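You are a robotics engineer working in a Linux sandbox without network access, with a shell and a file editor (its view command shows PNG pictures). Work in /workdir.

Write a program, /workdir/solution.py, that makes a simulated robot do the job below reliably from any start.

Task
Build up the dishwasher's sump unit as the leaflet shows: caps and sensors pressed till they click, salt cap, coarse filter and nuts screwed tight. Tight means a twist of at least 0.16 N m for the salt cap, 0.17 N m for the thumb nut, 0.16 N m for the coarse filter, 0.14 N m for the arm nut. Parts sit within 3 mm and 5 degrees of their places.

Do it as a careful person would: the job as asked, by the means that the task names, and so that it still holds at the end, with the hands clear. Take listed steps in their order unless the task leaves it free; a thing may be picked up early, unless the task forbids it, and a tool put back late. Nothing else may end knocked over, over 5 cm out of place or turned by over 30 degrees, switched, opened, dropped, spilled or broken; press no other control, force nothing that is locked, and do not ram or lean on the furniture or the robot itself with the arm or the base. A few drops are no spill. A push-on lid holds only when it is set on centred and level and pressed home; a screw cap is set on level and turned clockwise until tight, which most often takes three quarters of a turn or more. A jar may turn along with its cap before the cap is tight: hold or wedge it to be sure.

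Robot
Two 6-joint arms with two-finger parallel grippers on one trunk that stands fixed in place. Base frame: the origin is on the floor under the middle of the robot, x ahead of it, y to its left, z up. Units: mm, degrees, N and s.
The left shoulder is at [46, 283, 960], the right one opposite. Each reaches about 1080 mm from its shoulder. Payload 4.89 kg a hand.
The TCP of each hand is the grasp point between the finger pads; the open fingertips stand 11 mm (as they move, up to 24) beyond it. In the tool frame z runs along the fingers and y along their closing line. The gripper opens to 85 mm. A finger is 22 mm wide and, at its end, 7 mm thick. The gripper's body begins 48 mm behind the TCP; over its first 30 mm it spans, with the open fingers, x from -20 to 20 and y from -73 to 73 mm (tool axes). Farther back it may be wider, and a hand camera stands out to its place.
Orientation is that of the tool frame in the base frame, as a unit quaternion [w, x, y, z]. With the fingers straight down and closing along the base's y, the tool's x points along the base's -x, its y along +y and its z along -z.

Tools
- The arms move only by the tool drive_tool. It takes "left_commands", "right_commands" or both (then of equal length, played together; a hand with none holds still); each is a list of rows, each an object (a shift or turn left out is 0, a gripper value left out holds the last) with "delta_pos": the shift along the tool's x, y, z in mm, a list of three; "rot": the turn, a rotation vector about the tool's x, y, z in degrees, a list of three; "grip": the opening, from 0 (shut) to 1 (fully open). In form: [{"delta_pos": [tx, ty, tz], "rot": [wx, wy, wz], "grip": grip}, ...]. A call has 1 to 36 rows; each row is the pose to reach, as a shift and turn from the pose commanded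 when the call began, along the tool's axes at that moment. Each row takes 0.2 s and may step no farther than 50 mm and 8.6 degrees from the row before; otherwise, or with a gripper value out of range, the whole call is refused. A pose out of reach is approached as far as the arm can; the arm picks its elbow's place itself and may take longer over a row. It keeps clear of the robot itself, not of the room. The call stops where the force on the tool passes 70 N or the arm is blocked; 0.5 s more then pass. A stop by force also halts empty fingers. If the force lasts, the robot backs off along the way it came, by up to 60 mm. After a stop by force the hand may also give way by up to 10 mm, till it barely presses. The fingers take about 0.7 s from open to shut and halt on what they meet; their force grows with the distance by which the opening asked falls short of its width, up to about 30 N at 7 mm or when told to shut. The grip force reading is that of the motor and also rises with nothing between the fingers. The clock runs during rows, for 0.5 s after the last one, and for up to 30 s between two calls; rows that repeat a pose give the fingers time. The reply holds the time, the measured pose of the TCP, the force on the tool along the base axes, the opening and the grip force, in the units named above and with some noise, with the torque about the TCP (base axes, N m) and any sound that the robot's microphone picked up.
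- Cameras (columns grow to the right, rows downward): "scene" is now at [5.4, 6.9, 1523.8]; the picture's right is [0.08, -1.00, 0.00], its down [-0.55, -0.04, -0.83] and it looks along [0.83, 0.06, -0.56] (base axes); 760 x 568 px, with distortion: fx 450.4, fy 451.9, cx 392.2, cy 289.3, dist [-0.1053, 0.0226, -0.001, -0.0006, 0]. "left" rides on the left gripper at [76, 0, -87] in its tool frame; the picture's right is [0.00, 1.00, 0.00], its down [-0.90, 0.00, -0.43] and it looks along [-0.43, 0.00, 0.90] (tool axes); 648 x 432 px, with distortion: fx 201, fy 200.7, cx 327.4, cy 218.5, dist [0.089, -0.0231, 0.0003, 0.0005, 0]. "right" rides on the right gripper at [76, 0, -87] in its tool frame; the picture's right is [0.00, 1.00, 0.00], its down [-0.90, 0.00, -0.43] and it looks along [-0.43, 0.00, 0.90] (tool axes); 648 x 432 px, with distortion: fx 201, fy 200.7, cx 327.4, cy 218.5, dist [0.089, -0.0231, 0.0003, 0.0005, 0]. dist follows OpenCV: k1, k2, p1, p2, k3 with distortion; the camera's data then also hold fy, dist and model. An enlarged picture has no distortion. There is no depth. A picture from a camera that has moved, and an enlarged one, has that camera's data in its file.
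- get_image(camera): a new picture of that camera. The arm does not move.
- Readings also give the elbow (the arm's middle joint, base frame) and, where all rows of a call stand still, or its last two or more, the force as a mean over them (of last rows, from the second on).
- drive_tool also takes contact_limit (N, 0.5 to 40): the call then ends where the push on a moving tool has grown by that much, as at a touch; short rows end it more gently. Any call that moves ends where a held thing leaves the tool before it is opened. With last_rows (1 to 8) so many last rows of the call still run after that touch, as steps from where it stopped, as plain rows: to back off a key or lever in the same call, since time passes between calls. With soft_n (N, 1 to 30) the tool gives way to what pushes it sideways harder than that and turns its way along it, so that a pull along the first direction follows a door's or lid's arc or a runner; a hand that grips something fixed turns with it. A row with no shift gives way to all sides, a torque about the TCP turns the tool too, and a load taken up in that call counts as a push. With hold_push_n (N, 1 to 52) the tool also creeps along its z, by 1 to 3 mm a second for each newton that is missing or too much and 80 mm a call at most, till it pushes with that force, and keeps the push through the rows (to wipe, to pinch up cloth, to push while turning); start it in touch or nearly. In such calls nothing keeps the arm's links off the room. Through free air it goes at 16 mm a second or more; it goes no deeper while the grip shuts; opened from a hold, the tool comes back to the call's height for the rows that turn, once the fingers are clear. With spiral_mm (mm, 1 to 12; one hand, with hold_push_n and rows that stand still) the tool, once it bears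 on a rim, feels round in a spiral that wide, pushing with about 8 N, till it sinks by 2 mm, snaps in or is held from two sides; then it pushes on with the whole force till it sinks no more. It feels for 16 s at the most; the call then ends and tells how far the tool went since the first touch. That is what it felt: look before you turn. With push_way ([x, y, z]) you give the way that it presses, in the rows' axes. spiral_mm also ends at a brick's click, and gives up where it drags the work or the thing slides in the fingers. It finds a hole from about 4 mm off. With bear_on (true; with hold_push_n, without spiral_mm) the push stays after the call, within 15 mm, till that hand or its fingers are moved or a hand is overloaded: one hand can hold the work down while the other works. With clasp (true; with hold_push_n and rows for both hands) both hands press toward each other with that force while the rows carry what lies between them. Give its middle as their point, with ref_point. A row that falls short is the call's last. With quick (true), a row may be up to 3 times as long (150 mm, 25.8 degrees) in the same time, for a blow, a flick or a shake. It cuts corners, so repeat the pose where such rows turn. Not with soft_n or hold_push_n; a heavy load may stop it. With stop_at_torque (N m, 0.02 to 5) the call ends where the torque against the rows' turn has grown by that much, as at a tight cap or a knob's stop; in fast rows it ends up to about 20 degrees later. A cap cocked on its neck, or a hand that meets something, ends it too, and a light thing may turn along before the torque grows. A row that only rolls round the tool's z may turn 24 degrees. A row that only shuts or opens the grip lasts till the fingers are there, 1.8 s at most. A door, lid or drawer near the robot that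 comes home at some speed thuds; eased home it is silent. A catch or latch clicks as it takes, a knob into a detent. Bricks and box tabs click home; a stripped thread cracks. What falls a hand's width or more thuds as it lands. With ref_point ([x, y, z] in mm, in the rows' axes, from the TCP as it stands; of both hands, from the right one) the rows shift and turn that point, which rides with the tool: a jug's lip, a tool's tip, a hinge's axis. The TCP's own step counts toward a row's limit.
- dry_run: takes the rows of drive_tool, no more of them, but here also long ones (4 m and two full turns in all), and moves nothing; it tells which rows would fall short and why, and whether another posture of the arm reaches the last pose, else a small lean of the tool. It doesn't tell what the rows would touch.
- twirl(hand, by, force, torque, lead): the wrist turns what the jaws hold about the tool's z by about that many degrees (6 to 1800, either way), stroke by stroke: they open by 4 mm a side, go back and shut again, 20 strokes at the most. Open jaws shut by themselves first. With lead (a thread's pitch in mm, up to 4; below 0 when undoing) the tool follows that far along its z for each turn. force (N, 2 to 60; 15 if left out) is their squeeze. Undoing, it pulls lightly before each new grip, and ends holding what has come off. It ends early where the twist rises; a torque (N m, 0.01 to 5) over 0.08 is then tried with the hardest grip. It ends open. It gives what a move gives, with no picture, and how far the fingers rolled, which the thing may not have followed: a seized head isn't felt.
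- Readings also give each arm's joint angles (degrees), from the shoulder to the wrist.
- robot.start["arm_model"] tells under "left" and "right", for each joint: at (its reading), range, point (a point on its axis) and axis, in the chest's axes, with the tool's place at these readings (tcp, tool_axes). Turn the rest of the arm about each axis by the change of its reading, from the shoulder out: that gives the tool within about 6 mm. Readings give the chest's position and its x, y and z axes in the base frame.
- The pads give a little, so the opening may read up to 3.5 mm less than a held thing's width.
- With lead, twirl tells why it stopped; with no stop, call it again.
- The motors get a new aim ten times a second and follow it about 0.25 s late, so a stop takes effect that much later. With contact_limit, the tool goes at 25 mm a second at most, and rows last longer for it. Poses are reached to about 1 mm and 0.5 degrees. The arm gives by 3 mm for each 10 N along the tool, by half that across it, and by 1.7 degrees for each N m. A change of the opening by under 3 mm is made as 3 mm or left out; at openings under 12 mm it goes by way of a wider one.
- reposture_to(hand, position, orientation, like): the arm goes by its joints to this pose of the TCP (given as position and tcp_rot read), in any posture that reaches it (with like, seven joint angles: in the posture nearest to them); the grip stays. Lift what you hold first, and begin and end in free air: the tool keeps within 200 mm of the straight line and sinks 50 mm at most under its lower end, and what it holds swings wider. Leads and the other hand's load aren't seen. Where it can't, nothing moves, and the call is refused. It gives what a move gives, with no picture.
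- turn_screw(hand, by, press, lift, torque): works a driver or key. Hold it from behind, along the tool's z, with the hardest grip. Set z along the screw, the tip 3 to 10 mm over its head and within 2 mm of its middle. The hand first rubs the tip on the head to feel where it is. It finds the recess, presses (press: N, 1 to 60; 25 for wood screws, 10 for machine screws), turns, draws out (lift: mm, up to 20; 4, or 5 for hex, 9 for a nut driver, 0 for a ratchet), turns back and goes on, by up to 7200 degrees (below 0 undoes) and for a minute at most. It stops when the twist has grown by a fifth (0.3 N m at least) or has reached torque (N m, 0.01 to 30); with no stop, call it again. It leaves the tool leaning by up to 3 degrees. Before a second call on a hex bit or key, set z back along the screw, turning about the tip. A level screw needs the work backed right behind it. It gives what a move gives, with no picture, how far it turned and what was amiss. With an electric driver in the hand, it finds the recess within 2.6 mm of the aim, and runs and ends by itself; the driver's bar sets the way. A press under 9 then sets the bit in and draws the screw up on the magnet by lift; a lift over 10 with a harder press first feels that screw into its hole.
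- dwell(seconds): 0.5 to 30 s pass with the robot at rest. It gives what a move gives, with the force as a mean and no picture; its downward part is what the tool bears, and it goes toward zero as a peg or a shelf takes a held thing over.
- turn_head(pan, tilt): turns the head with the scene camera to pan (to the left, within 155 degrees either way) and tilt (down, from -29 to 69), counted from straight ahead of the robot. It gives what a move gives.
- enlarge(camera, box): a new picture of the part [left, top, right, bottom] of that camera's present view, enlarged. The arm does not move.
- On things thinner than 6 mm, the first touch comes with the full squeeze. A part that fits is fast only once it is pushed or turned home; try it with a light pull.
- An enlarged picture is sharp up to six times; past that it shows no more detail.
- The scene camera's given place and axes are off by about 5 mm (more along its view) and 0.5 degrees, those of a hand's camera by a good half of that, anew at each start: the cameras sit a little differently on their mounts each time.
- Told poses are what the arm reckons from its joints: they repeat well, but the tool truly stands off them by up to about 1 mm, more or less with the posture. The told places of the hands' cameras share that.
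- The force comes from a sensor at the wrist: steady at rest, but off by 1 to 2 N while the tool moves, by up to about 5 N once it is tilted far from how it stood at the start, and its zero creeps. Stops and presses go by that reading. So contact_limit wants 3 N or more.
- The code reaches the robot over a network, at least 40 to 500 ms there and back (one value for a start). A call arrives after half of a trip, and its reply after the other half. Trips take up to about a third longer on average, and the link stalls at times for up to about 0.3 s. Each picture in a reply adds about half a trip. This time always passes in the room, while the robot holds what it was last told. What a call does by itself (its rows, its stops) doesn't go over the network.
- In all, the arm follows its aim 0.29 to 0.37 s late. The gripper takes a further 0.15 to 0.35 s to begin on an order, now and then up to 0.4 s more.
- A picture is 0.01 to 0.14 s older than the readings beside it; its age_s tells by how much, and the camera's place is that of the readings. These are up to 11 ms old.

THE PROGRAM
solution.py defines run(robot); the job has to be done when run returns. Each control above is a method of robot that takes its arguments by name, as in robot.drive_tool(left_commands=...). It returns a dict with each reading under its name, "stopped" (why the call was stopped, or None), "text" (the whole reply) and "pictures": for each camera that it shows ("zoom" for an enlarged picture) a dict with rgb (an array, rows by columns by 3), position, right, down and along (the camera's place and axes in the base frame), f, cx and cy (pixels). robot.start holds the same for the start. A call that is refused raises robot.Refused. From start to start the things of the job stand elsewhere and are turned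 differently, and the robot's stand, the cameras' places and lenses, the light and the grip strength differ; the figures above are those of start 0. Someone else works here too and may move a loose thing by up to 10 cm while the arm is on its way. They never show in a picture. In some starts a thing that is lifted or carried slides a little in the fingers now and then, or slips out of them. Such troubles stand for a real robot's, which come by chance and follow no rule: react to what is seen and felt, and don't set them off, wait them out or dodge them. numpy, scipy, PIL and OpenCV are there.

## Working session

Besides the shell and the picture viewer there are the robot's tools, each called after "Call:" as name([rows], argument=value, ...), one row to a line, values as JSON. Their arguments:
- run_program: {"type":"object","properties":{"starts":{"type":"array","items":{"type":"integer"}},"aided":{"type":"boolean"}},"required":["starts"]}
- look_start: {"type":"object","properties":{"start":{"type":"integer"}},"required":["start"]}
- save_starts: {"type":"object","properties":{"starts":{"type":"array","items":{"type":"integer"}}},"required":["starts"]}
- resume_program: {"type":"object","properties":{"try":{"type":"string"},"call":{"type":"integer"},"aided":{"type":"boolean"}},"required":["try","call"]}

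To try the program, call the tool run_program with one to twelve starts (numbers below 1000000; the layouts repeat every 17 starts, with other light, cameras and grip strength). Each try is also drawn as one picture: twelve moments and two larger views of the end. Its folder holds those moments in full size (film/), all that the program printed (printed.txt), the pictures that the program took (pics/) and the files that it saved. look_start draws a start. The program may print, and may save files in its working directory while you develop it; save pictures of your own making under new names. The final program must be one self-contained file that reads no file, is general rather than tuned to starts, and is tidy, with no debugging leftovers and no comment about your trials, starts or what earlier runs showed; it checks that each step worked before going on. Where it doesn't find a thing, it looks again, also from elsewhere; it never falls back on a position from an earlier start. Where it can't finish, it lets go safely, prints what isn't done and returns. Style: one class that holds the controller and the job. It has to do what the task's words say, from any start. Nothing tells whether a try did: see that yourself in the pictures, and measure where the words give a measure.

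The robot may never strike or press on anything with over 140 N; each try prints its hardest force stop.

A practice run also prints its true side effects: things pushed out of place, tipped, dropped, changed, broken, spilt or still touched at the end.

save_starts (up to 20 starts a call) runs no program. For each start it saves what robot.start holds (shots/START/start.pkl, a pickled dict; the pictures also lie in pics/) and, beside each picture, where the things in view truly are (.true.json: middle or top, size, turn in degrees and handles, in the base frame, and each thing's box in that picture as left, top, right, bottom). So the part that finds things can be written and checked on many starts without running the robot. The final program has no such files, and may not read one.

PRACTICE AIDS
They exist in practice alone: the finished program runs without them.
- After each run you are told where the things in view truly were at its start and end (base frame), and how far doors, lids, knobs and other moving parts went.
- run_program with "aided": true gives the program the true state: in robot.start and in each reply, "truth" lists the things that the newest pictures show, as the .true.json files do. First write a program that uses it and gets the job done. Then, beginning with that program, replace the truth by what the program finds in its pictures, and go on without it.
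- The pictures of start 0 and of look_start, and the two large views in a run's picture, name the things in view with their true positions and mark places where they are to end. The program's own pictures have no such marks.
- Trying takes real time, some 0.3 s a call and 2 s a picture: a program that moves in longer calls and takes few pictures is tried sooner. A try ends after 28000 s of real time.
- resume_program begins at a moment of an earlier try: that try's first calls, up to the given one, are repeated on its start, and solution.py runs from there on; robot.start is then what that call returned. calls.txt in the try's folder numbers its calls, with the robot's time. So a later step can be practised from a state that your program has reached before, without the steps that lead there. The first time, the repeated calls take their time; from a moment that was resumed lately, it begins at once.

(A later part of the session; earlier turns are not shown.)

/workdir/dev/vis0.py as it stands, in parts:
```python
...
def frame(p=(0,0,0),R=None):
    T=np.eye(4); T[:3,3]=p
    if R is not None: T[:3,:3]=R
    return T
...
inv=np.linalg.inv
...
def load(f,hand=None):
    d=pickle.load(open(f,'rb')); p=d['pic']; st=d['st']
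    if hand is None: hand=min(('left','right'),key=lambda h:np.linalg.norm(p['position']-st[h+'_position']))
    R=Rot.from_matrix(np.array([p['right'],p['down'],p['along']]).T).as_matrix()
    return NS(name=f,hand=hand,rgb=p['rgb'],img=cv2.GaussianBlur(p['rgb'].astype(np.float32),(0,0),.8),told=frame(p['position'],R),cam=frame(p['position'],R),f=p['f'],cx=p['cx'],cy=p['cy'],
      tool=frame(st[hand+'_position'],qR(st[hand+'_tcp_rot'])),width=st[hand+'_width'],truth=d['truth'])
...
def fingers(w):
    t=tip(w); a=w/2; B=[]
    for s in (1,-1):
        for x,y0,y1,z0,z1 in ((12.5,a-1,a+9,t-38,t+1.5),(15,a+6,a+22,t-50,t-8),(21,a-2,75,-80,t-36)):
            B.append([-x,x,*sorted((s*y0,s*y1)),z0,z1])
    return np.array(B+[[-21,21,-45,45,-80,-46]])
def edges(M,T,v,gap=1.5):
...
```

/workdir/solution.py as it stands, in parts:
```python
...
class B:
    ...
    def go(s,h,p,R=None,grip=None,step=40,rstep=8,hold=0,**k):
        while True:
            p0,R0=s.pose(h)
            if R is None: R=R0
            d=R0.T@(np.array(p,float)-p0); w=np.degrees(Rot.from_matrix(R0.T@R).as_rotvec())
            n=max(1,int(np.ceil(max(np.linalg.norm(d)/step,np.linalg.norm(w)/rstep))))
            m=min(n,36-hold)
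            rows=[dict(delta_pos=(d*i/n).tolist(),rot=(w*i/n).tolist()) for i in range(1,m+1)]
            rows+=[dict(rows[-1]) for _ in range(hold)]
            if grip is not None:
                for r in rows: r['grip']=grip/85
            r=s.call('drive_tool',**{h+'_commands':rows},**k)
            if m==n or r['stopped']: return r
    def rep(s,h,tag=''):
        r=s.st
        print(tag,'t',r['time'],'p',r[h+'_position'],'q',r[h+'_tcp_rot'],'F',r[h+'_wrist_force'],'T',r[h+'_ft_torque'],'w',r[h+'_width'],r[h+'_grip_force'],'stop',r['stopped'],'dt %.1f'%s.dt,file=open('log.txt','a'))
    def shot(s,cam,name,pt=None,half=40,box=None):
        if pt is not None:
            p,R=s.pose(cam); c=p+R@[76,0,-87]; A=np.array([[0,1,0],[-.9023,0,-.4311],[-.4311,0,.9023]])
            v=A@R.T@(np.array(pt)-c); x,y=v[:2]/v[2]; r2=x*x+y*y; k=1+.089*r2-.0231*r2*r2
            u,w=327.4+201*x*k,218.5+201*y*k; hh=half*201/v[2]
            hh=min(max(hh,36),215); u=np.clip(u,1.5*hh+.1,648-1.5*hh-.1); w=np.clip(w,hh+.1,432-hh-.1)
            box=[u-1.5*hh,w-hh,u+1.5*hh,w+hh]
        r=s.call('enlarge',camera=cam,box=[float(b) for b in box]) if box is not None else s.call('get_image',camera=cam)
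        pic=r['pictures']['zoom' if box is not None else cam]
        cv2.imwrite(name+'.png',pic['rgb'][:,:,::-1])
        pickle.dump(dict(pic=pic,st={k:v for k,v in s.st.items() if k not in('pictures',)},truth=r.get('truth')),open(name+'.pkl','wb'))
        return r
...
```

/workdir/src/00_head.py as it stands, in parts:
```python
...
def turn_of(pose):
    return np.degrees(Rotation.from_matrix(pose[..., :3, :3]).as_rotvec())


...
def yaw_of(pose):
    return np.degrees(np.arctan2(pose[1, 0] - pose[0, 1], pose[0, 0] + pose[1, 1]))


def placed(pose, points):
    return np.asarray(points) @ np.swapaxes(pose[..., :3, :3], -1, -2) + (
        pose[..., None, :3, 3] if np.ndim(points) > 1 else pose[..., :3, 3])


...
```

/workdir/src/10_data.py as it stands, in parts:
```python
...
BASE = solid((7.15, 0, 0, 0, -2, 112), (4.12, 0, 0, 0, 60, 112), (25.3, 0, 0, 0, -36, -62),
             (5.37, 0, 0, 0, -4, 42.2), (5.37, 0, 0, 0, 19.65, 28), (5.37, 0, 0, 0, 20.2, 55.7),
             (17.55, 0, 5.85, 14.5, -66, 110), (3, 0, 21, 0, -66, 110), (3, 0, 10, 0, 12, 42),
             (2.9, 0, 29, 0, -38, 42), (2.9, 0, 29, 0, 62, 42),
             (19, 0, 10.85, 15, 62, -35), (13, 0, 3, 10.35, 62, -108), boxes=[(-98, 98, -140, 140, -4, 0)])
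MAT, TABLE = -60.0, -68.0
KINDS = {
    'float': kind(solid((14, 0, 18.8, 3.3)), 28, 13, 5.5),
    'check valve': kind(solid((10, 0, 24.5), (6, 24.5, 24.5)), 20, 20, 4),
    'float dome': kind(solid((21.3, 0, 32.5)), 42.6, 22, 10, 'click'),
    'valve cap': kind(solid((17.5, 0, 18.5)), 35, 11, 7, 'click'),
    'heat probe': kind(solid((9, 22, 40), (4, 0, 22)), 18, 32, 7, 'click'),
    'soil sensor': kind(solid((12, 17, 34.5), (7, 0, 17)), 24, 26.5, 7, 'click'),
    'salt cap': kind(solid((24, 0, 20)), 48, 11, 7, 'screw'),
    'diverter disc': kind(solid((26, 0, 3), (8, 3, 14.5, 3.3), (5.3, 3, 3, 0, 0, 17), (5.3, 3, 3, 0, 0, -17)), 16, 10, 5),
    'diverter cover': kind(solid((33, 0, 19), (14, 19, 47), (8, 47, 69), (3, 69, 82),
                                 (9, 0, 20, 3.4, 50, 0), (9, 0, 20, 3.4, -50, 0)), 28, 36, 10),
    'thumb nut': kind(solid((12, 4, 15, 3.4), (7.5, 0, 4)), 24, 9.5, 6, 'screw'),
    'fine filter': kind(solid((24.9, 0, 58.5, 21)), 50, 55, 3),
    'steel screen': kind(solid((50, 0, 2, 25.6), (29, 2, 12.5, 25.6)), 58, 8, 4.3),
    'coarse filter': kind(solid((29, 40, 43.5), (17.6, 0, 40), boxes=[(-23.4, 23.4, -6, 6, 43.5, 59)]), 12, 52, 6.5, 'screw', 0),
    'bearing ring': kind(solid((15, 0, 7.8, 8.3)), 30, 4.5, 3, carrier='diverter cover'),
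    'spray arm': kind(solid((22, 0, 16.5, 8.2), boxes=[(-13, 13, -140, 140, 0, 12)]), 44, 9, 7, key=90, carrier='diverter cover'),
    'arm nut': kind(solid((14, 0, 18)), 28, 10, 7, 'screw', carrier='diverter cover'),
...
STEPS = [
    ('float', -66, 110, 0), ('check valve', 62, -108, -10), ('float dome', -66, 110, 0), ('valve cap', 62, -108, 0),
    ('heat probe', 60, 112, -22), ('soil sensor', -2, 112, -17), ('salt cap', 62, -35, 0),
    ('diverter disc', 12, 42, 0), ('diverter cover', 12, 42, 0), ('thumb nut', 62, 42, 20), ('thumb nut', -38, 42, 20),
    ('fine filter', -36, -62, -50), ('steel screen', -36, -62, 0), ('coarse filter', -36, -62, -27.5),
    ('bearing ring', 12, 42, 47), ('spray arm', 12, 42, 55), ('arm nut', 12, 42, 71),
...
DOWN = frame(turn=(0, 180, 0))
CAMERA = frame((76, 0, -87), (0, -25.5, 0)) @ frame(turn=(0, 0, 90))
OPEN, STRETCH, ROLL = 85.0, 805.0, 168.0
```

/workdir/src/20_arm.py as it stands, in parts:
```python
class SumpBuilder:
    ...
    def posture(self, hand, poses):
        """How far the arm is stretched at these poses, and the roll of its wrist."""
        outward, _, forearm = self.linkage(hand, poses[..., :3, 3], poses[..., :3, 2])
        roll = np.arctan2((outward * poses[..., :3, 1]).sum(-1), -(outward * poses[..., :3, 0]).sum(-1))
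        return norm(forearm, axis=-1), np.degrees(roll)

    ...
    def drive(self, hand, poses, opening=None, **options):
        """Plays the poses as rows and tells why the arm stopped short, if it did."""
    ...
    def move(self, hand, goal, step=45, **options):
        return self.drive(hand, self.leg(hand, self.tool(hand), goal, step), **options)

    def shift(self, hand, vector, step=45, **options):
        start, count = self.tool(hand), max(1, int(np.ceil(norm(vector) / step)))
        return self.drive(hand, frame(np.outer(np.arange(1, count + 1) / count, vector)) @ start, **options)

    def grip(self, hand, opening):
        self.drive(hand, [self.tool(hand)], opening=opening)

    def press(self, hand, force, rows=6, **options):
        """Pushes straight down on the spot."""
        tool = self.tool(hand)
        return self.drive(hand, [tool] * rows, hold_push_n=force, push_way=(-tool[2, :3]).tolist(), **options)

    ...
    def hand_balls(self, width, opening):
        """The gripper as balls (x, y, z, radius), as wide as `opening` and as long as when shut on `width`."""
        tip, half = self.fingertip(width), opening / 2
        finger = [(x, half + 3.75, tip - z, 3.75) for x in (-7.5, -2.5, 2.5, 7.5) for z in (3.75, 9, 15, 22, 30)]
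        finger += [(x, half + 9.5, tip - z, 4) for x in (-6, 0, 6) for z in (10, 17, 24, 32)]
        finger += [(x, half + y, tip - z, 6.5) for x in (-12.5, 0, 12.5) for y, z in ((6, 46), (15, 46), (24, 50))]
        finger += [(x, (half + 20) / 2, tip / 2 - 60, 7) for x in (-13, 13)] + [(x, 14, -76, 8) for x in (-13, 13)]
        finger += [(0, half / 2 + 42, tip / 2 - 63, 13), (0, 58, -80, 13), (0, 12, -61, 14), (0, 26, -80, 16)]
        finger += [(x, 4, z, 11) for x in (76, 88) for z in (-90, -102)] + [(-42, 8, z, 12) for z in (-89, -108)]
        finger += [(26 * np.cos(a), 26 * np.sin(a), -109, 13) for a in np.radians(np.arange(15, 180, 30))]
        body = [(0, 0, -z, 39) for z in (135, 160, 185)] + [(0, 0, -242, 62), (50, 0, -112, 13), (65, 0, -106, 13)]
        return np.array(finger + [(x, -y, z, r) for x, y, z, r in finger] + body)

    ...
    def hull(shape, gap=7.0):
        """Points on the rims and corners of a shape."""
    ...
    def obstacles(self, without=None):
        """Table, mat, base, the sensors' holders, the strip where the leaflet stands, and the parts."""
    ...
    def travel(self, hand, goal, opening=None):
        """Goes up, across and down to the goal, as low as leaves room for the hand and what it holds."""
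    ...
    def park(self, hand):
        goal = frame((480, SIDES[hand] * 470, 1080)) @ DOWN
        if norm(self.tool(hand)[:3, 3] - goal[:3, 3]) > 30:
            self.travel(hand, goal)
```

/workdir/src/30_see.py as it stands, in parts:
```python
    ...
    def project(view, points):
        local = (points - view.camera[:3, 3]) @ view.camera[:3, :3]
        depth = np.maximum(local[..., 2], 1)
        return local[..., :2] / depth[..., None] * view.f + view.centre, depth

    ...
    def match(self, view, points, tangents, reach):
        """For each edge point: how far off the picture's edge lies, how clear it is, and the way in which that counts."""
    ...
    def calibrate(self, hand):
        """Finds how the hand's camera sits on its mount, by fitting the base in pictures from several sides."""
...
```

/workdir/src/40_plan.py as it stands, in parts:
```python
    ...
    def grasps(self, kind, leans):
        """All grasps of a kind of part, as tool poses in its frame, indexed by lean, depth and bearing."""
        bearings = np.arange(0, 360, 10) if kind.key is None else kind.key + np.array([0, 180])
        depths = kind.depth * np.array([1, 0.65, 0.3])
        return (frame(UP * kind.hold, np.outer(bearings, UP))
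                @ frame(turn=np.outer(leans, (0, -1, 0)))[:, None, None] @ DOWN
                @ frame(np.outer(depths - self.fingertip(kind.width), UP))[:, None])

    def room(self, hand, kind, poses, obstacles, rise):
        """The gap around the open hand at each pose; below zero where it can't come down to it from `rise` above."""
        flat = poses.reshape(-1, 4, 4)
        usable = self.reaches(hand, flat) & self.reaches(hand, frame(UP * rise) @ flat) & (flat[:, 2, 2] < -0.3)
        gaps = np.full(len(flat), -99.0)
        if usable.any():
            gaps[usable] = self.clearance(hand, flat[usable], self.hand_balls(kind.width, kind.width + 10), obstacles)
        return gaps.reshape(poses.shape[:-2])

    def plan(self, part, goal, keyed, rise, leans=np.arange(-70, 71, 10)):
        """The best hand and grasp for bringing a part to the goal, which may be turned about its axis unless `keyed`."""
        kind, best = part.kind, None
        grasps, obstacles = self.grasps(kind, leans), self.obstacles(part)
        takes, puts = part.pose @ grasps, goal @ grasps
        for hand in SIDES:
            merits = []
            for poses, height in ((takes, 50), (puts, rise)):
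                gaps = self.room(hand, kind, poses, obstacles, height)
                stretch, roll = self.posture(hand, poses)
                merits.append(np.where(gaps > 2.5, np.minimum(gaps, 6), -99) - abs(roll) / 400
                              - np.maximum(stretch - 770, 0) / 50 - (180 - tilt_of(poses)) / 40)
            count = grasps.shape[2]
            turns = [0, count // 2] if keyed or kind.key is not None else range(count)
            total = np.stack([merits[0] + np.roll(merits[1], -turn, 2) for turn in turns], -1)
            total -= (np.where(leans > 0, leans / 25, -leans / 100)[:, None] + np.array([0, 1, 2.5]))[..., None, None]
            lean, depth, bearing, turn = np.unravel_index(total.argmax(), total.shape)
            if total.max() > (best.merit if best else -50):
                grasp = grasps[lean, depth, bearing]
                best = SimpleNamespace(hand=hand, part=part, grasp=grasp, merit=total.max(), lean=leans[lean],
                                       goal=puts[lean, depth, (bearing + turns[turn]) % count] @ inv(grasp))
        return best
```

```bash
cd /workdir/src
python3 - <<'E'
s=open('40_plan.py').read()
s=s.replace("""        bearings = np.arange(0, 360, 10) if kind.key is None else kind.key + np.array([0, 180])
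        depths = kind.depth * np.array([1, 0.65, 0.3])
        return (frame(UP * kind.hold, np.outer(bearings, UP))""","""        depths = kind.depth * np.array([1, 0.65, 0.3])
        return (frame(UP * kind.hold, np.outer(BEARINGS, UP))""")
s=s.replace("""            count = grasps.shape[2]
            turns = [0, count // 2] if keyed or kind.key is not None else range(count)
""","""            if kind.key is not None:
                merits[0][..., BEARINGS % 180 != kind.key] = -99
            count = len(BEARINGS)
            turns = [0, count // 2] if keyed else range(count)
""")
open('40_plan.py','w').write(s)
s=open('10_data.py').read()
s=s.replace("OPEN, STRETCH","BEARINGS = np.arange(0, 360, 10)\nOPEN, STRETCH")
open('10_data.py','w').write(s)
E
cat > 50_do.py <<'E'
    # ---- Taking and setting down

    def look_at(self, hand, kind, pose, margin=12):
        points = placed(pose, self.hull(kind.shape))
        middle = (points.min(0) + points.max(0)) / 2
        return self.look(hand, middle, min(norm(points - middle, axis=1).max(), 75) + margin)

    def around(self, part, pose):
        """The shapes and poses of whatever may hide a part that stands at this pose."""
        others = [(other.kind.shape, other.pose) for other in self.parts if other is not part and other.pose is not None
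                  and norm(other.pose[:3, 3] - pose[:3, 3]) < 160]
        return others + [(BASE, self.base)]

    def take(self, plan):
        hand, part, kind = plan.hand, plan.part, plan.part.kind
        self.travel(hand, frame(UP * 50) @ part.pose @ plan.grasp, kind.width + 10)
        view = self.look_at(hand, kind, part.pose)
        spin = 5 if part.name in KEYED or kind.key is not None else 0
        part.pose, score = self.fit([view], kind.shape, part.pose, (3, 3, 0.05, 0, 0, spin), self.around(part, part.pose))
        goal = part.pose @ plan.grasp
        self.move(hand, frame(UP * 14) @ goal, contact_limit=8)
        self.move(hand, goal, step=4, contact_limit=6)
        self.grip(hand, 0)
        plan.grasp = inv(part.pose) @ self.tool(hand)
        plan.grasp = plan.grasp @ frame((0, placed(inv(plan.grasp), UP * kind.hold)[1], 0))
        self.held[hand] = plan
        self.in_hand(plan)
        self.shift(hand, UP * 45, step=15)

    def in_hand(self, plan):
        """Looks how the part lies in the fingers."""
        kind = plan.part.kind
        view = self.look_at(plan.hand, kind, self.tool(plan.hand) @ inv(plan.grasp), 5)
        pose = view.tool @ inv(plan.grasp)
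        about = frame(placed(pose, UP * kind.hold), turn_of(pose))
        about = about @ frame(turn=UP * yaw_of(inv(about) @ view.tool @ DOWN))
        spin = 2 if plan.part.name in KEYED else 0
        self.fit([view], kind.shape, pose, (2, 0.5, 2, 0.5, 5, spin), about=about)
        pose, score = self.fit([view], kind.shape, pose, (2, 0.5, 0.1, 0.2, 0.3, spin), about=about)
        plan.grasp = inv(pose) @ view.tool
        return view

    def aim(self, plan, rise):
        """Holds the part over its place and finds that place in a picture taken from there."""
        hand, part = plan.hand, plan.part
        self.travel(hand, frame(UP * rise) @ plan.goal @ plan.grasp)
        self.in_hand(plan)
        view = self.look(hand, plan.goal[:3, 3], 80)
        others = self.around(part, plan.goal)[:-1] + [(part.kind.shape, view.tool @ inv(plan.grasp))]
        about = frame(plan.goal[:3, 3])
        base, score = self.fit([view], BASE, self.base, (1.5, 1.5, 0.7, 0.1, 0.1, 0.2), others, about=about)
        plan.goal = base @ inv(self.base) @ plan.goal

    def foot(self, plan):
        """Where the held part stands, seen from its goal."""
        return (self.tool(plan.hand) @ inv(plan.grasp))[:3, 3] - plan.goal[:3, 3]

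E
echo "KEYED = ('diverter disc', 'diverter cover', 'spray arm')" > /tmp/k; sed -i "s/^SIDES = /KEYED = ('diverter disc', 'diverter cover', 'spray arm')\n\nSIDES = /" 10_data.py
cat > ../dev/devbase.py <<'E'

import os, pickle, time, re, traceback
np.set_printoptions(suppress=True, precision=2, linewidth=200)
START = int(re.search(r'start(\d+)', os.getcwd()).group(1)) if 'start' in os.getcwd() else -1
def overlay(self, view, items, scale=1.5):
    im = cv2.resize(view.rgb[:, :, ::-1], None, fx=scale, fy=scale, interpolation=cv2.INTER_CUBIC)
    for shape, pose, others in items:
        for u in self.project(view, self.edges(view, shape, pose, others)[0])[0]:
            cv2.circle(im, tuple((((u + .5) * scale - .5) * 16).astype(int)), 20, (255, 0, 255), -1, cv2.LINE_AA, 4)
    return im
def shape_name(shape):
    return 'base' if shape is BASE else next((n for n, k in KINDS.items() if k.shape is shape), 'other')
class DevBase(SumpBuilder):
    ncall = 0; nview = 0; quiet = False; truth = None
    def log(self, *a):
        with open('log.txt', 'a') as f: print(*a, file=f)
    def call(self, control, **k):
        t = time.time(); r = super().call(control, **k); self.ncall += 1
        if r.get('truth'): self.truth = r['truth']
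        if control not in ('enlarge', 'get_image'):
            h = k.get('hand') or ('left' if 'left_commands' in k else 'right')
            n = len(k.get(h + '_commands', ()))
            opts = {a: (round(b, 2) if isinstance(b, float) else b) for a, b in k.items() if 'commands' not in a and a not in ('push_way', 'hand', 'ref_point')}
            extra = [l for l in r['text'].split('\n') if not re.match(r'(time|left_|right_|chest|head pan|ok$|done$)', l) and l.strip()]
            foot = self.foot(self.held[h]) if self.held[h] else ''
            self.log(f"#{self.ncall} t{r['time']:.0f} {time.time()-t:.1f}s {h[0]} {control[:5]}{n} {opts or ''} p{np.array(r[h+'_position'])} F{r[h+'_wrist_force']} T{r[h+'_ft_torque']} w{r[h+'_width']}/{r[h+'_grip_force']} {foot}", ' | '.join(extra)[:400])
        return r
    def look(self, hand, point, radius):
        v = super().look(hand, point, radius); v.rgb = self.state['pictures']['zoom']['rgb']; self.nview += 1; v.n = self.nview; v.fits = []
        self.save_view(v); return v
    def save_view(self, v):
        os.makedirs('v', exist_ok=True)
        d = {k: x for k, x in vars(v).items() if k not in ('image', 'rgb')}; d['truth'] = self.state.get('truth'); d['base'] = self.base
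        d['parts'] = [(p.name, p.pose) for p in self.parts]
        pickle.dump(d, open(f'v/{v.n:03d}.pkl', 'wb'))
        if not os.path.exists(f'v/{v.n:03d}.png'): cv2.imwrite(f'v/{v.n:03d}.png', v.rgb[:, :, ::-1])
    def fit(self, views, shape, pose, slack, others=(), **k):
        new, score = super().fit(views, shape, pose, slack, others, **k)
        if not self.quiet:
            about = k.get('about'); about = frame(pose[:3, 3]) if about is None else about
            d = inv(about) @ new @ inv(pose) @ about
            self.log(f'   fit {shape_name(shape)} v{[v.n for v in views]} d{d[:3,3]} r{turn_of(d)} score {score:.2f} at {(inv(self.base)@new)[:3,3] if self.base is not None else new[:3,3]}')
            v = views[-1]; v.fits.append((shape_name(shape), new)); self.save_view(v)
            cv2.imwrite(f'v/o{v.n:03d}.jpg', overlay(self, v, [(shape, new, others)]))
        return new, score
    def from_truth(self):
        T = self.robot.start['truth']; self.parts = []
        arm = next(t for t in T if t['name'] == 'spray arm')
        self.base = frame((arm['centre'][0] + 155, arm['centre'][1], 808))
        for t in T:
            if t['name'] in KINDS:
                yaw = t['yaw'] + (90 if t['name'] != 'coarse filter' else 0)
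                self.parts.append(SimpleNamespace(name=t['name'], kind=KINDS[t['name']], pose=frame((*t['centre'][:2], 748), (0, 0, yaw)), done=False))
E
cat > ../dev/exp1.py <<'E'
class Dev(DevBase):
    def setup(self):
        self.from_truth()
        self.parts.append(SimpleNamespace(name='arm nut', kind=KINDS['arm nut'], pose=frame((722, 411, 748)), done=False))
        self.park('right'); b, s = self.calibrate('left'); self.log('cal', b[:3,3], turn_of(b), s, (inv(CAMERA)@self.mount['left'])[:3,3])
        self.base = frame(b[:3,3], UP*yaw_of(b))
        self.park('left'); b, s = self.calibrate('right'); self.log('cal', b[:3,3], turn_of(b), s, (inv(CAMERA)@self.mount['right'])[:3,3])
        self.bias['right'] = self.base[:3,3]-b[:3,3]
        for p in self.parts: p.pose[2,3] = self.base[2,3]+MAT
    def trial(self, i):
        name, x, y, z = STEPS[i]; self.log('=====', name)
        part = next(p for p in self.parts if p.name == name and not p.done); kind = part.kind
        rise = RISE[name]
        t=time.time(); plan = self.plan(part, self.base @ frame((x, y, z)), name in KEYED, rise)
        self.log('plan', plan.hand, plan.lean, plan.merit, plan.grasp[:3,3], time.time()-t); hand = plan.hand
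        self.park('left' if hand == 'right' else 'right')
        if name == 'arm nut':
            for yaw in (0, 60, -60):
                self.travel(hand, frame(part.pose[:3,3]+UP*70, UP*yaw) @ DOWN, 85)
                v = self.look_at(hand, kind, part.pose, 25)
                part.pose, _ = self.fit([v], kind.shape, part.pose, (10,10,0,0,0,0), reaches=(12,12,8,8,5,3,2,1))
        self.take(plan); self.aim(plan, rise)
        self.move(hand, frame(UP*(rise-4)) @ plan.goal @ plan.grasp)
        def down(limit, to=-3):
            for k in range(5):
                f = self.foot(plan); v = np.array([0,0,max(to-f[2], -16)])
                if k == 0: v[:2] = -f[:2]
                if self.shift(hand, v, step=2, contact_limit=limit) or self.foot(plan)[2] < to+1: break
        down(4)
        self.press(hand, 4)
        if self.foot(plan)[2] > rise - 13: self.press(hand, 10, spiral_mm=3)
        if kind.fixing == 'click':
            for f in (8, 14, 20, 28): self.press(hand, f)
        elif kind.fixing == 'set':
            self.press(hand, 8)
        else:
            self.screw_trial(plan)
        part.pose = self.tool(hand) @ inv(plan.grasp); part.done = True
        self.grip(hand, kind.width + 10); self.held[hand] = None
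        self.shift(hand, UP*40, step=15)
        v = self.look_at(hand, kind, part.pose)
        part.pose, _ = self.fit([v], kind.shape, part.pose, (.1,.1,3,0,0,0), self.around(part, part.pose))
    def screw_trial(self, plan):
        hand, kind = plan.hand, plan.part.kind
        self.log('lean', plan.lean)
        if abs(plan.lean) < 1 and kind.key is None:
            self.call('twirl', hand=hand, by=90, force=30, torque=.22, lead=1.5)
            for i in range(8):
                r = self.call('twirl', hand=hand, by=360, force=30, torque=.22, lead=1.5)
                if 'twist' in r['text'] or 'torque' in r['text'].replace('ft_torque',''): break
            return
        axis = frame(plan.goal[:3,3])
        for stroke in range(14):
            angles = np.arange(-180, 181, 5)
            tool = self.tool(hand)
            poses = axis @ frame(turn=np.outer(angles, UP)) @ inv(axis) @ tool
            ok = (self.room(hand, kind, poses, self.obstacles(plan.part), 0) > 2.5)
            lo = hi = 36
            while lo > 0 and ok[lo-1]: lo -= 1
            while hi < 72 and ok[hi+1]: hi += 1
            self.log('range', angles[lo], angles[hi])
            if stroke:
                if kind.key is not None: hi = 72
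                self.grip(hand, 62 if kind.key is not None else kind.width+8)
                self.drive(hand, list(poses[37:hi+1])); self.grip(hand, 0)
                tool = self.tool(hand)
                total = 180 if kind.key is not None else angles[hi]-angles[lo]
            else: total = -angles[lo]
            tight = False
            while total > 0 and not tight:
                a = min(total, 90); total -= a; tool = self.tool(hand)
                rows = axis @ frame(turn=np.outer(-np.arange(5, a+1, 5), UP)) @ inv(axis) @ tool
                tight = self.drive(hand, list(rows), hold_push_n=4, push_way=(-tool[2,:3]).tolist(), stop_at_torque=.22)
            if tight:
                self.call('dwell', seconds=.5); break
RISE = {'float':31,'check valve':23,'float dome':31,'valve cap':26,'heat probe':32,'soil sensor':27,'salt cap':21,'diverter disc':20,'diverter cover':39,'thumb nut':19,'fine filter':60,'steel screen':18,'coarse filter':50,'bearing ring':45,'spray arm':37,'arm nut':21}
def run(robot):
    d = Dev(robot); d.setup()
    jobs = {11:[0,2,4,5], 28:[1,3,6], 45:[7,8,9,10,14,15,16], 62:[11,12,13]}[START]
    for i in jobs:
        try: d.trial(i)
        except Exception:
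            d.log(traceback.format_exc()); break
E
cat > ../mk.sh <<'E'
#!/bin/bash
cd /workdir
if [ -z "$1" ]; then cat src/[0-9]*.py > solution.py; else cat src/[0-8]*.py dev/devbase.py "$@" > solution.py; fi
python3 -m py_compile solution.py
E
chmod +x ../mk.sh; cd ..; ./mk.sh dev/exp1.py
cat > /tmp/a.py <<'E'
import sys; sys.path.insert(0,'/workdir')
from solution import *
import json
st=pickle.load(open('/workdir/shots/11/start.pkl','rb')); st['truth']=json.load(open('/workdir/shots/11/pics/000_scene.true.json'))['things']
d=Dev(SimpleNamespace(start=st)); d.from_truth()
print(CAMERA, d.posture('left',d.tool('left')), st['left_joint angles'])
for name,x,y,z in STEPS[:-1]:
    part=next(p for p in d.parts if p.name==name and not p.done); t=time.time()
    plan=d.plan(part,d.base@frame((x,y,z)),name in KEYED,RISE[name])
    if plan is None: print(name,None); continue
    print(name,plan.hand,plan.lean,round(plan.merit,1),plan.grasp[:3,3],d.posture(plan.hand,part.pose@plan.grasp)[1].round(),np.round(d.posture(plan.hand,plan.goal@plan.grasp)),round(time.time()-t,1))
    part.pose=plan.goal; part.done=True
E
python3 /tmp/a.py; python3 - <<'E'
import sys; sys.path.insert(0,'/workdir/dev')
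from vis0 import *
v=load('/workdir/runs/006_start11/z_left0.pkl')
u=np.array([572,316])*648/792
d=v.cam[:3,:3]@np.r_[(u-[v.cx,v.cy])/v.f,1]; print(v.cam[:3,3]+d*(766-v.cam[2,3])/d[2])
E
```

```text
[[  0.    -0.9   -0.43  76.  ]
 [  1.     0.     0.     0.  ]
 [  0.    -0.43   0.9  -87.  ]
 [  0.     0.     0.     1.  ]] (np.float64(578.403175501892), np.float64(-4.7765547247737485)) [4.8, 4.7, 0.0, 89.9, 94.7, 90.0, 4.8]
float left 0 11.3 [-0.  -0.  31.4] -1.0 [650.   0.] 0.1
check valve right 10 11.1 [-2.71 -2.27 40.03] 5.0 [759.  -5.] 0.1
float dome left 0 12.0 [-0.   -0.   34.34] 4.0 [650.   0.] 0.1
valve cap right 10 11.1 [ 0.49  2.78 27.03] 1.0 [760.  -5.] 0.1
heat probe left 0 12.0 [-0.   -0.   49.41] -14.0 [768.   2.] 0.1
soil sensor left 0 12.0 [-0.    0.   43.65] -4.0 [709.   1.] 0.1
salt cap right 10 10.7 [ 2.37 -0.86 25.29] -1.0 [792.  -1.] 0.1
diverter disc left 0 12.0 [ 0.   -0.   29.45] -0.0 [747.  -4.] 0.1
diverter cover left 0 12.0 [-0.   0.  49.9] 13.0 [750.  -4.] 0.1
thumb nut left 0 11.5 [ 0.   -0.   27.65] -3.0 [796.  -3.] 0.1
thumb nut left 0 12.0 [-0.   -0.   27.65] -2.0 [704.  -5.] 0.1
fine filter right 0 11.0 [-0.   -0.   73.16] 1.0 [738.  -0.] 0.1
steel screen right 0 12.0 [-0.    0.   23.27] -4.0 [738.  -0.] 0.2
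coarse filter right 0 11.9 [ 0. -0. 70.] -37.0 [741.  -0.] 0.1
bearing ring left 0 11.0 [-0.   -0.   26.29] -4.0 [755.  -4.] 0.1
spray arm None
[705.67099448 412.578132   766.        ]
```

```bash
cd /workdir/src
python3 - <<'E'
def sub(f,a,b):
    s=open(f).read(); assert a in s,a; open(f,'w').write(s.replace(a,b))
sub('20_arm.py',"""        finger += [(x, half + y, tip - z, 6.5) for x in (-12.5, 0, 12.5) for y, z in ((6, 46), (15, 46), (24, 50))]
""","""        finger += [(x, half + y, tip - z, 6) for x in (-13, 0, 13) for y, z in ((6, 45), (15, 46))]
        joint, crank = np.array([half + 25.3, tip - 51]), np.array([min(62, 53.5 + 0.35 * half), -64 - 0.53 * half])
        finger += [(x, *(joint + share * (crank - joint)), 5.2) for x in (-8.5, 0, 8.5) for share in np.linspace(0, 1, 6)]
""")
sub('20_arm.py',"[(0, half / 2 + 42, tip / 2 - 63, 13), (0, 58, -80, 13), (0, 12, -61, 14), (0, 26, -80, 16)]","[(0, 12, -61, 14), (0, 26, -80, 16), (0, 45, -80, 13)]")
sub('40_plan.py',"def room(self, hand, kind, poses, obstacles, rise):","def room(self, hand, kind, poses, obstacles, rise, play=10):")
sub('40_plan.py',"kind.width + 10), obstacles)","kind.width + play), obstacles)")
sub('40_plan.py',"""        for hand in SIDES:
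            merits = []
            for poses, height in ((takes, 50), (puts, rise)):
                gaps = self.room(hand, kind, poses, obstacles, height)
                stretch, roll = self.posture(hand, poses)
                merits.append(np.where(gaps > 2.5, np.minimum(gaps, 6), -99)""","""        for hand, play in ((hand, play) for hand in SIDES for play in (10, 5)):
            merits = []
            for poses, height in ((takes, 50), (puts, rise)):
                gaps = self.room(hand, kind, poses, obstacles, height, play)
                stretch, roll = self.posture(hand, poses)
                merits.append(np.where(gaps > play / 4, np.minimum(gaps, 6) + 0.6 * (play - 10), -99)""")
sub('40_plan.py',"merit=total.max(), lean=leans[lean],","merit=total.max(), lean=leans[lean], opening=kind.width + play,")
sub('50_do.py',"plan.grasp, kind.width + 10)","plan.grasp, plan.opening)")
sub('../dev/exp1.py',"(722, 411, 748)","(706, 412, 748)")
E
cd ..; ./mk.sh dev/exp1.py; python3 /tmp/a.py | tail -2
```

```text
bearing ring left 0 11.0 [-0.   -0.   26.29] -4.0 [755.  -4.] 0.2
spray arm left 0 0.6 [ 0.    0.   26.59] 70.0 [757.  76.] 0.4
```

Call:
run_program(starts=[11,28,45,62], aided=true)

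```text
start 11: the program crashed; ended at 0 s after 1 calls; force stops 0; side effects: none; picture: runs/008_start11/film.png
truly, at the start (base frame, mm): check valve middle [840.0, -168.0, 760.0], turned -126.0 degrees; float middle [686.0, 234.0, 757.0], turned -134.0 degrees; diverter disc middle [666.0, 305.0, 755.0], turned 102.0 degrees; diverter cover middle [795.0, 325.0, 789.0], turned -90.0 degrees; fine filter middle [750.0, -150.0, 777.0], turned -90.0 degrees; steel screen middle [662.0, -264.0, 754.0], turned -14.0 degrees; bearing ring middle [896.0, 432.0, 752.0], turned -116.0 degrees; spray arm middle [675.0, 50.0, 756.0], turned -90.0 degrees; valve cap middle [688.0, -137.0, 757.0], turned 22.0 degrees; soil sensor middle [835.0, 235.0, 765.0], turned -90.0 degrees; heat probe middle [785.0, 235.0, 768.0], turned -90.0 degrees; float dome middle [917.0, 287.0, 764.0], turned -124.0 degrees; salt cap middle [805.0, -281.0, 758.0], turned 111.0 degrees; thumb nut middle [813.0, 399.0, 755.0], turned 142.0 degrees; thumb nut middle [809.0, 453.0, 755.0], turned -115.0 degrees; coarse filter middle [910.0, -284.0, 778.0], turned -143.0 degrees
truly, at the end (base frame, mm): check valve middle [840.0, -168.0, 760.0], turned -126.0 degrees; float middle [686.0, 234.0, 757.0], turned -134.0 degrees; diverter disc middle [666.0, 305.0, 755.0], turned 102.0 degrees; diverter cover middle [795.0, 325.0, 789.0], turned -90.0 degrees; fine filter middle [750.0, -150.0, 777.0], turned -90.0 degrees; steel screen middle [662.0, -264.0, 754.0], turned -14.0 degrees; bearing ring middle [896.0, 432.0, 752.0], turned -116.0 degrees; spray arm middle [675.0, 50.0, 756.0], turned -90.0 degrees; valve cap middle [688.0, -137.0, 757.0], turned 22.0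 degrees; soil sensor middle [835.0, 235.0, 765.0], turned -90.0 degrees; heat probe middle [785.0, 235.0, 768.0], turned -90.0 degrees; float dome middle [917.0, 287.0, 764.0], turned -124.0 degrees; salt cap middle [805.0, -281.0, 758.0], turned 111.0 degrees; thumb nut middle [813.0, 399.0, 755.0], turned 142.0 degrees; thumb nut middle [809.0, 453.0, 755.0], turned -115.0 degrees; coarse filter middle [910.0, -284.0, 778.0], turned -143.0 degrees
Traceback (most recent call last):
  File "solution.py", line 709, in run
    d = Dev(robot); d.setup()
                    ~~~~~~~^^
  File "solution.py", line 636, in setup
    self.park('right'); b, s = self.calibrate('left'); self.log('cal', b[:3,3], turn_of(b), s, (inv(CAMERA)@self.mount['left'])[:3,3])
    ~~~~~~~~~^^^^^^^^^
  File "solution.py", line 316, in park
    self.travel(hand, goal)
    ~~~~~~~~~~~^^^^^^^^^^^^
  File "solution.py", line 310, in travel
    if self.drive(hand, poses or [goal], opening=opening):
       ~~~~~~~~~~^^^^^^^^^^^^^^^^^^^^^^^^^^^^^^^^^^^^^^^^
  File "solution.py", line 193, in drive
    if self.call('drive_tool', **{hand + '_commands': rows}, **options)['stopped']:
       ~~~~~~~~~^^^^^^^^^^^^^^^^^^^^^^^^^^^^^^^^^^^^^^^^^^^^^^^^^^^^^^^
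  File "solution.py", line 596, in call
    t = time.time(); r = super().call(control, **k); self.ncall += 1
                         ~~~~~~~~~~~~^^^^^^^^^^^^^^
  File "solution.py", line 124, in call
    self.state = getattr(self.robot, control)(**arguments)
                 ~~~~~~~~~~~~~~~~~~~~~~~~~~~~^^^^^^^^^^^^^
Refused: row 1 steps farther than a row can; nothing moved

start 28: the program crashed; ended at 0 s after 1 calls; force stops 0; side effects: none; picture: runs/008_start28/film.png
truly, at the start (base frame, mm): check valve middle [840.0, -168.0, 760.0], turned -126.0 degrees; float middle [686.0, 234.0, 757.0], turned -134.0 degrees; diverter disc middle [666.0, 305.0, 755.0], turned 102.0 degrees; diverter cover middle [795.0, 325.0, 789.0], turned -90.0 degrees; fine filter middle [750.0, -150.0, 777.0], turned -90.0 degrees; steel screen middle [662.0, -264.0, 754.0], turned -14.0 degrees; bearing ring middle [896.0, 432.0, 752.0], turned -116.0 degrees; spray arm middle [675.0, 50.0, 756.0], turned -90.0 degrees; valve cap middle [688.0, -137.0, 757.0], turned 22.0 degrees; soil sensor middle [835.0, 235.0, 765.0], turned -90.0 degrees; heat probe middle [785.0, 235.0, 768.0], turned -90.0 degrees; float dome middle [917.0, 287.0, 764.0], turned -124.0 degrees; salt cap middle [805.0, -281.0, 758.0], turned 111.0 degrees; thumb nut middle [813.0, 399.0, 755.0], turned 142.0 degrees; thumb nut middle [809.0, 453.0, 755.0], turned -115.0 degrees; coarse filter middle [910.0, -284.0, 778.0], turned -143.0 degrees
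truly, at the end (base frame, mm): check valve middle [840.0, -168.0, 760.0], turned -126.0 degrees; float middle [686.0, 234.0, 757.0], turned -134.0 degrees; diverter disc middle [666.0, 305.0, 755.0], turned 102.0 degrees; diverter cover middle [795.0, 325.0, 789.0], turned -90.0 degrees; fine filter middle [750.0, -150.0, 777.0], turned -90.0 degrees; steel screen middle [662.0, -264.0, 754.0], turned -14.0 degrees; bearing ring middle [896.0, 432.0, 752.0], turned -116.0 degrees; spray arm middle [675.0, 50.0, 756.0], turned -90.0 degrees; valve cap middle [688.0, -137.0, 757.0], turned 22.0 degrees; soil sensor middle [835.0, 235.0, 765.0], turned -90.0 degrees; heat probe middle [785.0, 235.0, 768.0], turned -90.0 degrees; float dome middle [917.0, 287.0, 764.0], turned -124.0 degrees; salt cap middle [805.0, -281.0, 758.0], turned 111.0 degrees; thumb nut middle [813.0, 399.0, 755.0], turned 142.0 degrees; thumb nut middle [809.0, 453.0, 755.0], turned -115.0 degrees; coarse filter middle [910.0, -284.0, 778.0], turned -143.0 degrees
Traceback (most recent call last):
  File "solution.py", line 709, in run
    d = Dev(robot); d.setup()
                    ~~~~~~~^^
  File "solution.py", line 636, in setup
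    self.park('right'); b, s = self.calibrate('left'); self.log('cal', b[:3,3], turn_of(b), s, (inv(CAMERA)@self.mount['left'])[:3,3])
    ~~~~~~~~~^^^^^^^^^
  File "solution.py", line 316, in park
    self.travel(hand, goal)
    ~~~~~~~~~~~^^^^^^^^^^^^
  File "solution.py", line 310, in travel
    if self.drive(hand, poses or [goal], opening=opening):
       ~~~~~~~~~~^^^^^^^^^^^^^^^^^^^^^^^^^^^^^^^^^^^^^^^^
  File "solution.py", line 193, in drive
    if self.call('drive_tool', **{hand + '_commands': rows}, **options)['stopped']:
       ~~~~~~~~~^^^^^^^^^^^^^^^^^^^^^^^^^^^^^^^^^^^^^^^^^^^^^^^^^^^^^^^
  File "solution.py", line 596, in call
    t = time.time(); r = super().call(control, **k); self.ncall += 1
                         ~~~~~~~~~~~~^^^^^^^^^^^^^^
  File "solution.py", line 124, in call
    self.state = getattr(self.robot, control)(**arguments)
                 ~~~~~~~~~~~~~~~~~~~~~~~~~~~~^^^^^^^^^^^^^
Refused: row 10 steps farther than a row can; nothing moved

start 45: the program crashed; ended at 0 s after 1 calls; force stops 0; side effects: none; picture: runs/008_start45/film.png
truly, at the start (base frame, mm): check valve middle [840.0, -168.0, 760.0], turned -126.0 degrees; float middle [686.0, 234.0, 757.0], turned -134.0 degrees; diverter disc middle [666.0, 305.0, 755.0], turned 102.0 degrees; diverter cover middle [795.0, 325.0, 789.0], turned -90.0 degrees; fine filter middle [750.0, -150.0, 777.0], turned -90.0 degrees; steel screen middle [662.0, -264.0, 754.0], turned -14.0 degrees; bearing ring middle [896.0, 432.0, 752.0], turned -116.0 degrees; spray arm middle [675.0, 50.0, 756.0], turned -90.0 degrees; valve cap middle [688.0, -137.0, 757.0], turned 22.0 degrees; soil sensor middle [835.0, 235.0, 765.0], turned -90.0 degrees; heat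 probe middle [785.0, 235.0, 768.0], turned -90.0 degrees; float dome middle [917.0, 287.0, 764.0], turned -124.0 degrees; salt cap middle [805.0, -281.0, 758.0], turned 111.0 degrees; thumb nut middle [813.0, 399.0, 755.0], turned 142.0 degrees; thumb nut middle [809.0, 453.0, 755.0], turned -115.0 degrees; coarse filter middle [910.0, -284.0, 778.0], turned -143.0 degrees
truly, at the end (base frame, mm): check valve middle [840.0, -168.0, 760.0], turned -126.0 degrees; float middle [686.0, 234.0, 757.0], turned -134.0 degrees; diverter disc middle [666.0, 305.0, 755.0], turned 102.0 degrees; diverter cover middle [795.0, 325.0, 789.0], turned -90.0 degrees; fine filter middle [750.0, -150.0, 777.0], turned -90.0 degrees; steel screen middle [662.0, -264.0, 754.0], turned -14.0 degrees; bearing ring middle [896.0, 432.0, 752.0], turned -116.0 degrees; spray arm middle [675.0, 50.0, 756.0], turned -90.0 degrees; valve cap middle [688.0, -137.0, 757.0], turned 22.0 degrees; soil sensor middle [835.0, 235.0, 765.0], turned -90.0 degrees; heat probe middle [785.0, 235.0, 768.0], turned -90.0 degrees; float dome middle [917.0, 287.0, 764.0], turned -124.0 degrees; salt cap middle [805.0, -281.0, 758.0], turned 111.0 degrees; thumb nut middle [813.0, 399.0, 755.0], turned 142.0 degrees; thumb nut middle [809.0, 453.0, 755.0], turned -115.0 degrees; coarse filter middle [910.0, -284.0, 778.0], turned -143.0 degrees
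Traceback (most recent call last):
  File "solution.py", line 709, in run
    d = Dev(robot); d.setup()
                    ~~~~~~~^^
  File "solution.py", line 636, in setup
    self.park('right'); b, s = self.calibrate('left'); self.log('cal', b[:3,3], turn_of(b), s, (inv(CAMERA)@self.mount['left'])[:3,3])
    ~~~~~~~~~^^^^^^^^^
  File "solution.py", line 316, in park
    self.travel(hand, goal)
    ~~~~~~~~~~~^^^^^^^^^^^^
  File "solution.py", line 310, in travel
    if self.drive(hand, poses or [goal], opening=opening):
       ~~~~~~~~~~^^^^^^^^^^^^^^^^^^^^^^^^^^^^^^^^^^^^^^^^
  File "solution.py", line 193, in drive
    if self.call('drive_tool', **{hand + '_commands': rows}, **options)['stopped']:
       ~~~~~~~~~^^^^^^^^^^^^^^^^^^^^^^^^^^^^^^^^^^^^^^^^^^^^^^^^^^^^^^^
  File "solution.py", line 596, in call
    t = time.time(); r = super().call(control, **k); self.ncall += 1
                         ~~~~~~~~~~~~^^^^^^^^^^^^^^
  File "solution.py", line 124, in call
    self.state = getattr(self.robot, control)(**arguments)
                 ~~~~~~~~~~~~~~~~~~~~~~~~~~~~^^^^^^^^^^^^^
Refused: row 1 steps farther than a row can; nothing moved

start 62: the program crashed; ended at 0 s after 1 calls; force stops 0; side effects: none; picture: runs/008_start62/film.png
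truly, at the start (base frame, mm): check valve middle [840.0, -168.0, 760.0], turned -126.0 degrees; float middle [686.0, 234.0, 757.0], turned -134.0 degrees; diverter disc middle [666.0, 305.0, 755.0], turned 102.0 degrees; diverter cover middle [795.0, 325.0, 789.0], turned -90.0 degrees; fine filter middle [750.0, -150.0, 777.0], turned -90.0 degrees; steel screen middle [662.0, -264.0, 754.0], turned -14.0 degrees; bearing ring middle [896.0, 432.0, 752.0], turned -116.0 degrees; spray arm middle [675.0, 50.0, 756.0], turned -90.0 degrees; valve cap middle [688.0, -137.0, 757.0], turned 22.0 degrees; soil sensor middle [835.0, 235.0, 765.0], turned -90.0 degrees; heat probe middle [785.0, 235.0, 768.0], turned -90.0 degrees; float dome middle [917.0, 287.0, 764.0], turned -124.0 degrees; salt cap middle [805.0, -281.0, 758.0], turned 111.0 degrees; thumb nut middle [813.0, 399.0, 755.0], turned 142.0 degrees; thumb nut middle [809.0, 453.0, 755.0], turned -115.0 degrees; coarse filter middle [910.0, -284.0, 778.0], turned -143.0 degrees
truly, at the end (base frame, mm): check valve middle [840.0, -168.0, 760.0], turned -126.0 degrees; float middle [686.0, 234.0, 757.0], turned -134.0 degrees; diverter disc middle [666.0, 305.0, 755.0], turned 102.0 degrees; diverter cover middle [795.0, 325.0, 789.0], turned -90.0 degrees; fine filter middle [750.0, -150.0, 777.0], turned -90.0 degrees; steel screen middle [662.0, -264.0, 754.0], turned -14.0 degrees; bearing ring middle [896.0, 432.0, 752.0], turned -116.0 degrees; spray arm middle [675.0, 50.0, 756.0], turned -90.0 degrees; valve cap middle [688.0, -137.0, 757.0], turned 22.0 degrees; soil sensor middle [835.0, 235.0, 765.0], turned -90.0 degrees; heat probe middle [785.0, 235.0, 768.0], turned -90.0 degrees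; float dome middle [917.0, 287.0, 764.0], turned -124.0 degrees; salt cap middle [805.0, -281.0, 758.0], turned 111.0 degrees; thumb nut middle [813.0, 399.0, 755.0], turned 142.0 degrees; thumb nut middle [809.0, 453.0, 755.0], turned -115.0 degrees; coarse filter middle [910.0, -284.0, 778.0], turned -143.0 degrees
Traceback (most recent call last):
  File "solution.py", line 709, in run
    d = Dev(robot); d.setup()
                    ~~~~~~~^^
  File "solution.py", line 636, in setup
    self.park('right'); b, s = self.calibrate('left'); self.log('cal', b[:3,3], turn_of(b), s, (inv(CAMERA)@self.mount['left'])[:3,3])
    ~~~~~~~~~^^^^^^^^^
  File "solution.py", line 316, in park
    self.travel(hand, goal)
    ~~~~~~~~~~~^^^^^^^^^^^^
  File "solution.py", line 310, in travel
    if self.drive(hand, poses or [goal], opening=opening):
       ~~~~~~~~~~^^^^^^^^^^^^^^^^^^^^^^^^^^^^^^^^^^^^^^^^
  File "solution.py", line 193, in drive
    if self.call('drive_tool', **{hand + '_commands': rows}, **options)['stopped']:
       ~~~~~~~~~^^^^^^^^^^^^^^^^^^^^^^^^^^^^^^^^^^^^^^^^^^^^^^^^^^^^^^^
  File "solution.py", line 596, in call
    t = time.time(); r = super().call(control, **k); self.ncall += 1
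                         ~~~~~~~~~~~~^^^^^^^^^^^^^^
  File "solution.py", line 124, in call
    self.state = getattr(self.robot, control)(**arguments)
                 ~~~~~~~~~~~~~~~~~~~~~~~~~~~~^^^^^^^^^^^^^
Refused: row 1 steps farther than a row can; nothing moved
```

```bash
cd /workdir
cat > dev/sub.py <<'E'
def sub(f,a,b,n=1):
    f='/workdir/'+f; s=open(f).read(); assert a in s,('missing',f,a[:80]); assert n==0 or s.count(a)==n,('count',s.count(a),a[:80]); open(f,'w').write(s.replace(a,b))
E
cat > dev/mock.py <<'E'
import sys,os,json,pickle,copy
sys.path.insert(0,'/workdir')
start=int(sys.argv[1]); d=f'/tmp/mock/000_start{start}'; os.system(f'rm -rf {d}'); os.makedirs(d); os.chdir(d)
import solution as S
from solution import np,frame,Rotation,norm,inv,turn_of
class Mock:
    class Refused(Exception): pass
    def __init__(s):
        s.start=pickle.load(open(f'/workdir/shots/{start%17}/start.pkl','rb')); s.start['truth']=json.load(open(f'/workdir/shots/{start%17}/pics/000_scene.true.json'))['things']
        s.st=dict(s.start); s.T={}
        for h in S.SIDES:
            w,x,y,z=s.st[h+'_tcp_rot']; s.T[h]=frame(s.st[h+'_position'],Rotation.from_quat([x,y,z,w]).as_rotvec(degrees=True))
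    def out(s,dt=1):
        s.st=dict(s.st,time=s.st['time']+dt,text='twist',stopped=None)
        for h,T in s.T.items():
            q=Rotation.from_matrix(T[:3,:3]).as_quat(); s.st[h+'_position']=T[:3,3].round(1).tolist(); s.st[h+'_tcp_rot']=q[[3,0,1,2]].round(3).tolist()
        return s.st
    def drive_tool(s,**k):
        for h in S.SIDES:
            rows=k.get(h+'_commands')
            if rows is None: continue
            json.dumps(k); assert 1<=len(rows)<=36; last=np.eye(4); n=len(rows)
            for i,r in enumerate(rows):
                P=frame(r.get('delta_pos',(0,0,0)),r.get('rot',(0,0,0))); D=inv(last)@P
                assert norm(D[:3,3])<=50 and norm(turn_of(D))<=(24 if norm(turn_of(D)[:2])<1e-3 else 8.6),(i,D[:3,3],turn_of(D)); last=P
                if 'grip' in r: s.st[h+'_width']=max(r['grip']*85,20)
            s.T[h]=s.T[h]@last
        return s.out(n*.2+.9)
    def twirl(s,**k): return s.out()
    def dwell(s,**k): return s.out()
    def enlarge(s,camera,box):
        assert box[0]>=0 and box[1]>=0 and box[2]<=648 and box[3]<=432; C=s.T[camera]@S.CAMERA; z=648/(box[2]-box[0])
        r=s.out(.5); r['pictures']={'zoom':dict(rgb=np.zeros((436,648,3),np.uint8),position=C[:3,3],right=C[:3,0],down=C[:3,1],along=C[:3,2],f=201*z,cx=(327-box[0])*z,cy=(218-box[1])*z)}; return r
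m=Mock(); S.run(m); t=open('log.txt').read(); print(start,'sim time',m.st['time'],t[t.find('Traceback'):][:1500] if 'Traceback' in t else 'ok')
E
python3 - <<'E'
import sys; sys.path.insert(0,'/workdir/dev'); from sub import sub
sub('src/20_arm.py',"np.arctan2((outward * poses[..., :3, 1]).sum(-1), -(","np.arctan2(-(outward * poses[..., :3, 1]).sum(-1), -(")
sub('dev/exp1.py',"    d = Dev(robot); d.setup()\n","    d = Dev(robot)\n    try: d.setup()\n    except Exception:\n        d.log(traceback.format_exc()); return\n")
E
./mk.sh dev/exp1.py; for s in 11 28 45 62; do python3 dev/mock.py $s; done
```

```text
11 sim time 164.79999999999984 ok
28 sim time 147.5999999999998 ok
45 sim time 248.29999999999976 ok
62 sim time 393.2000000000002 ok
```

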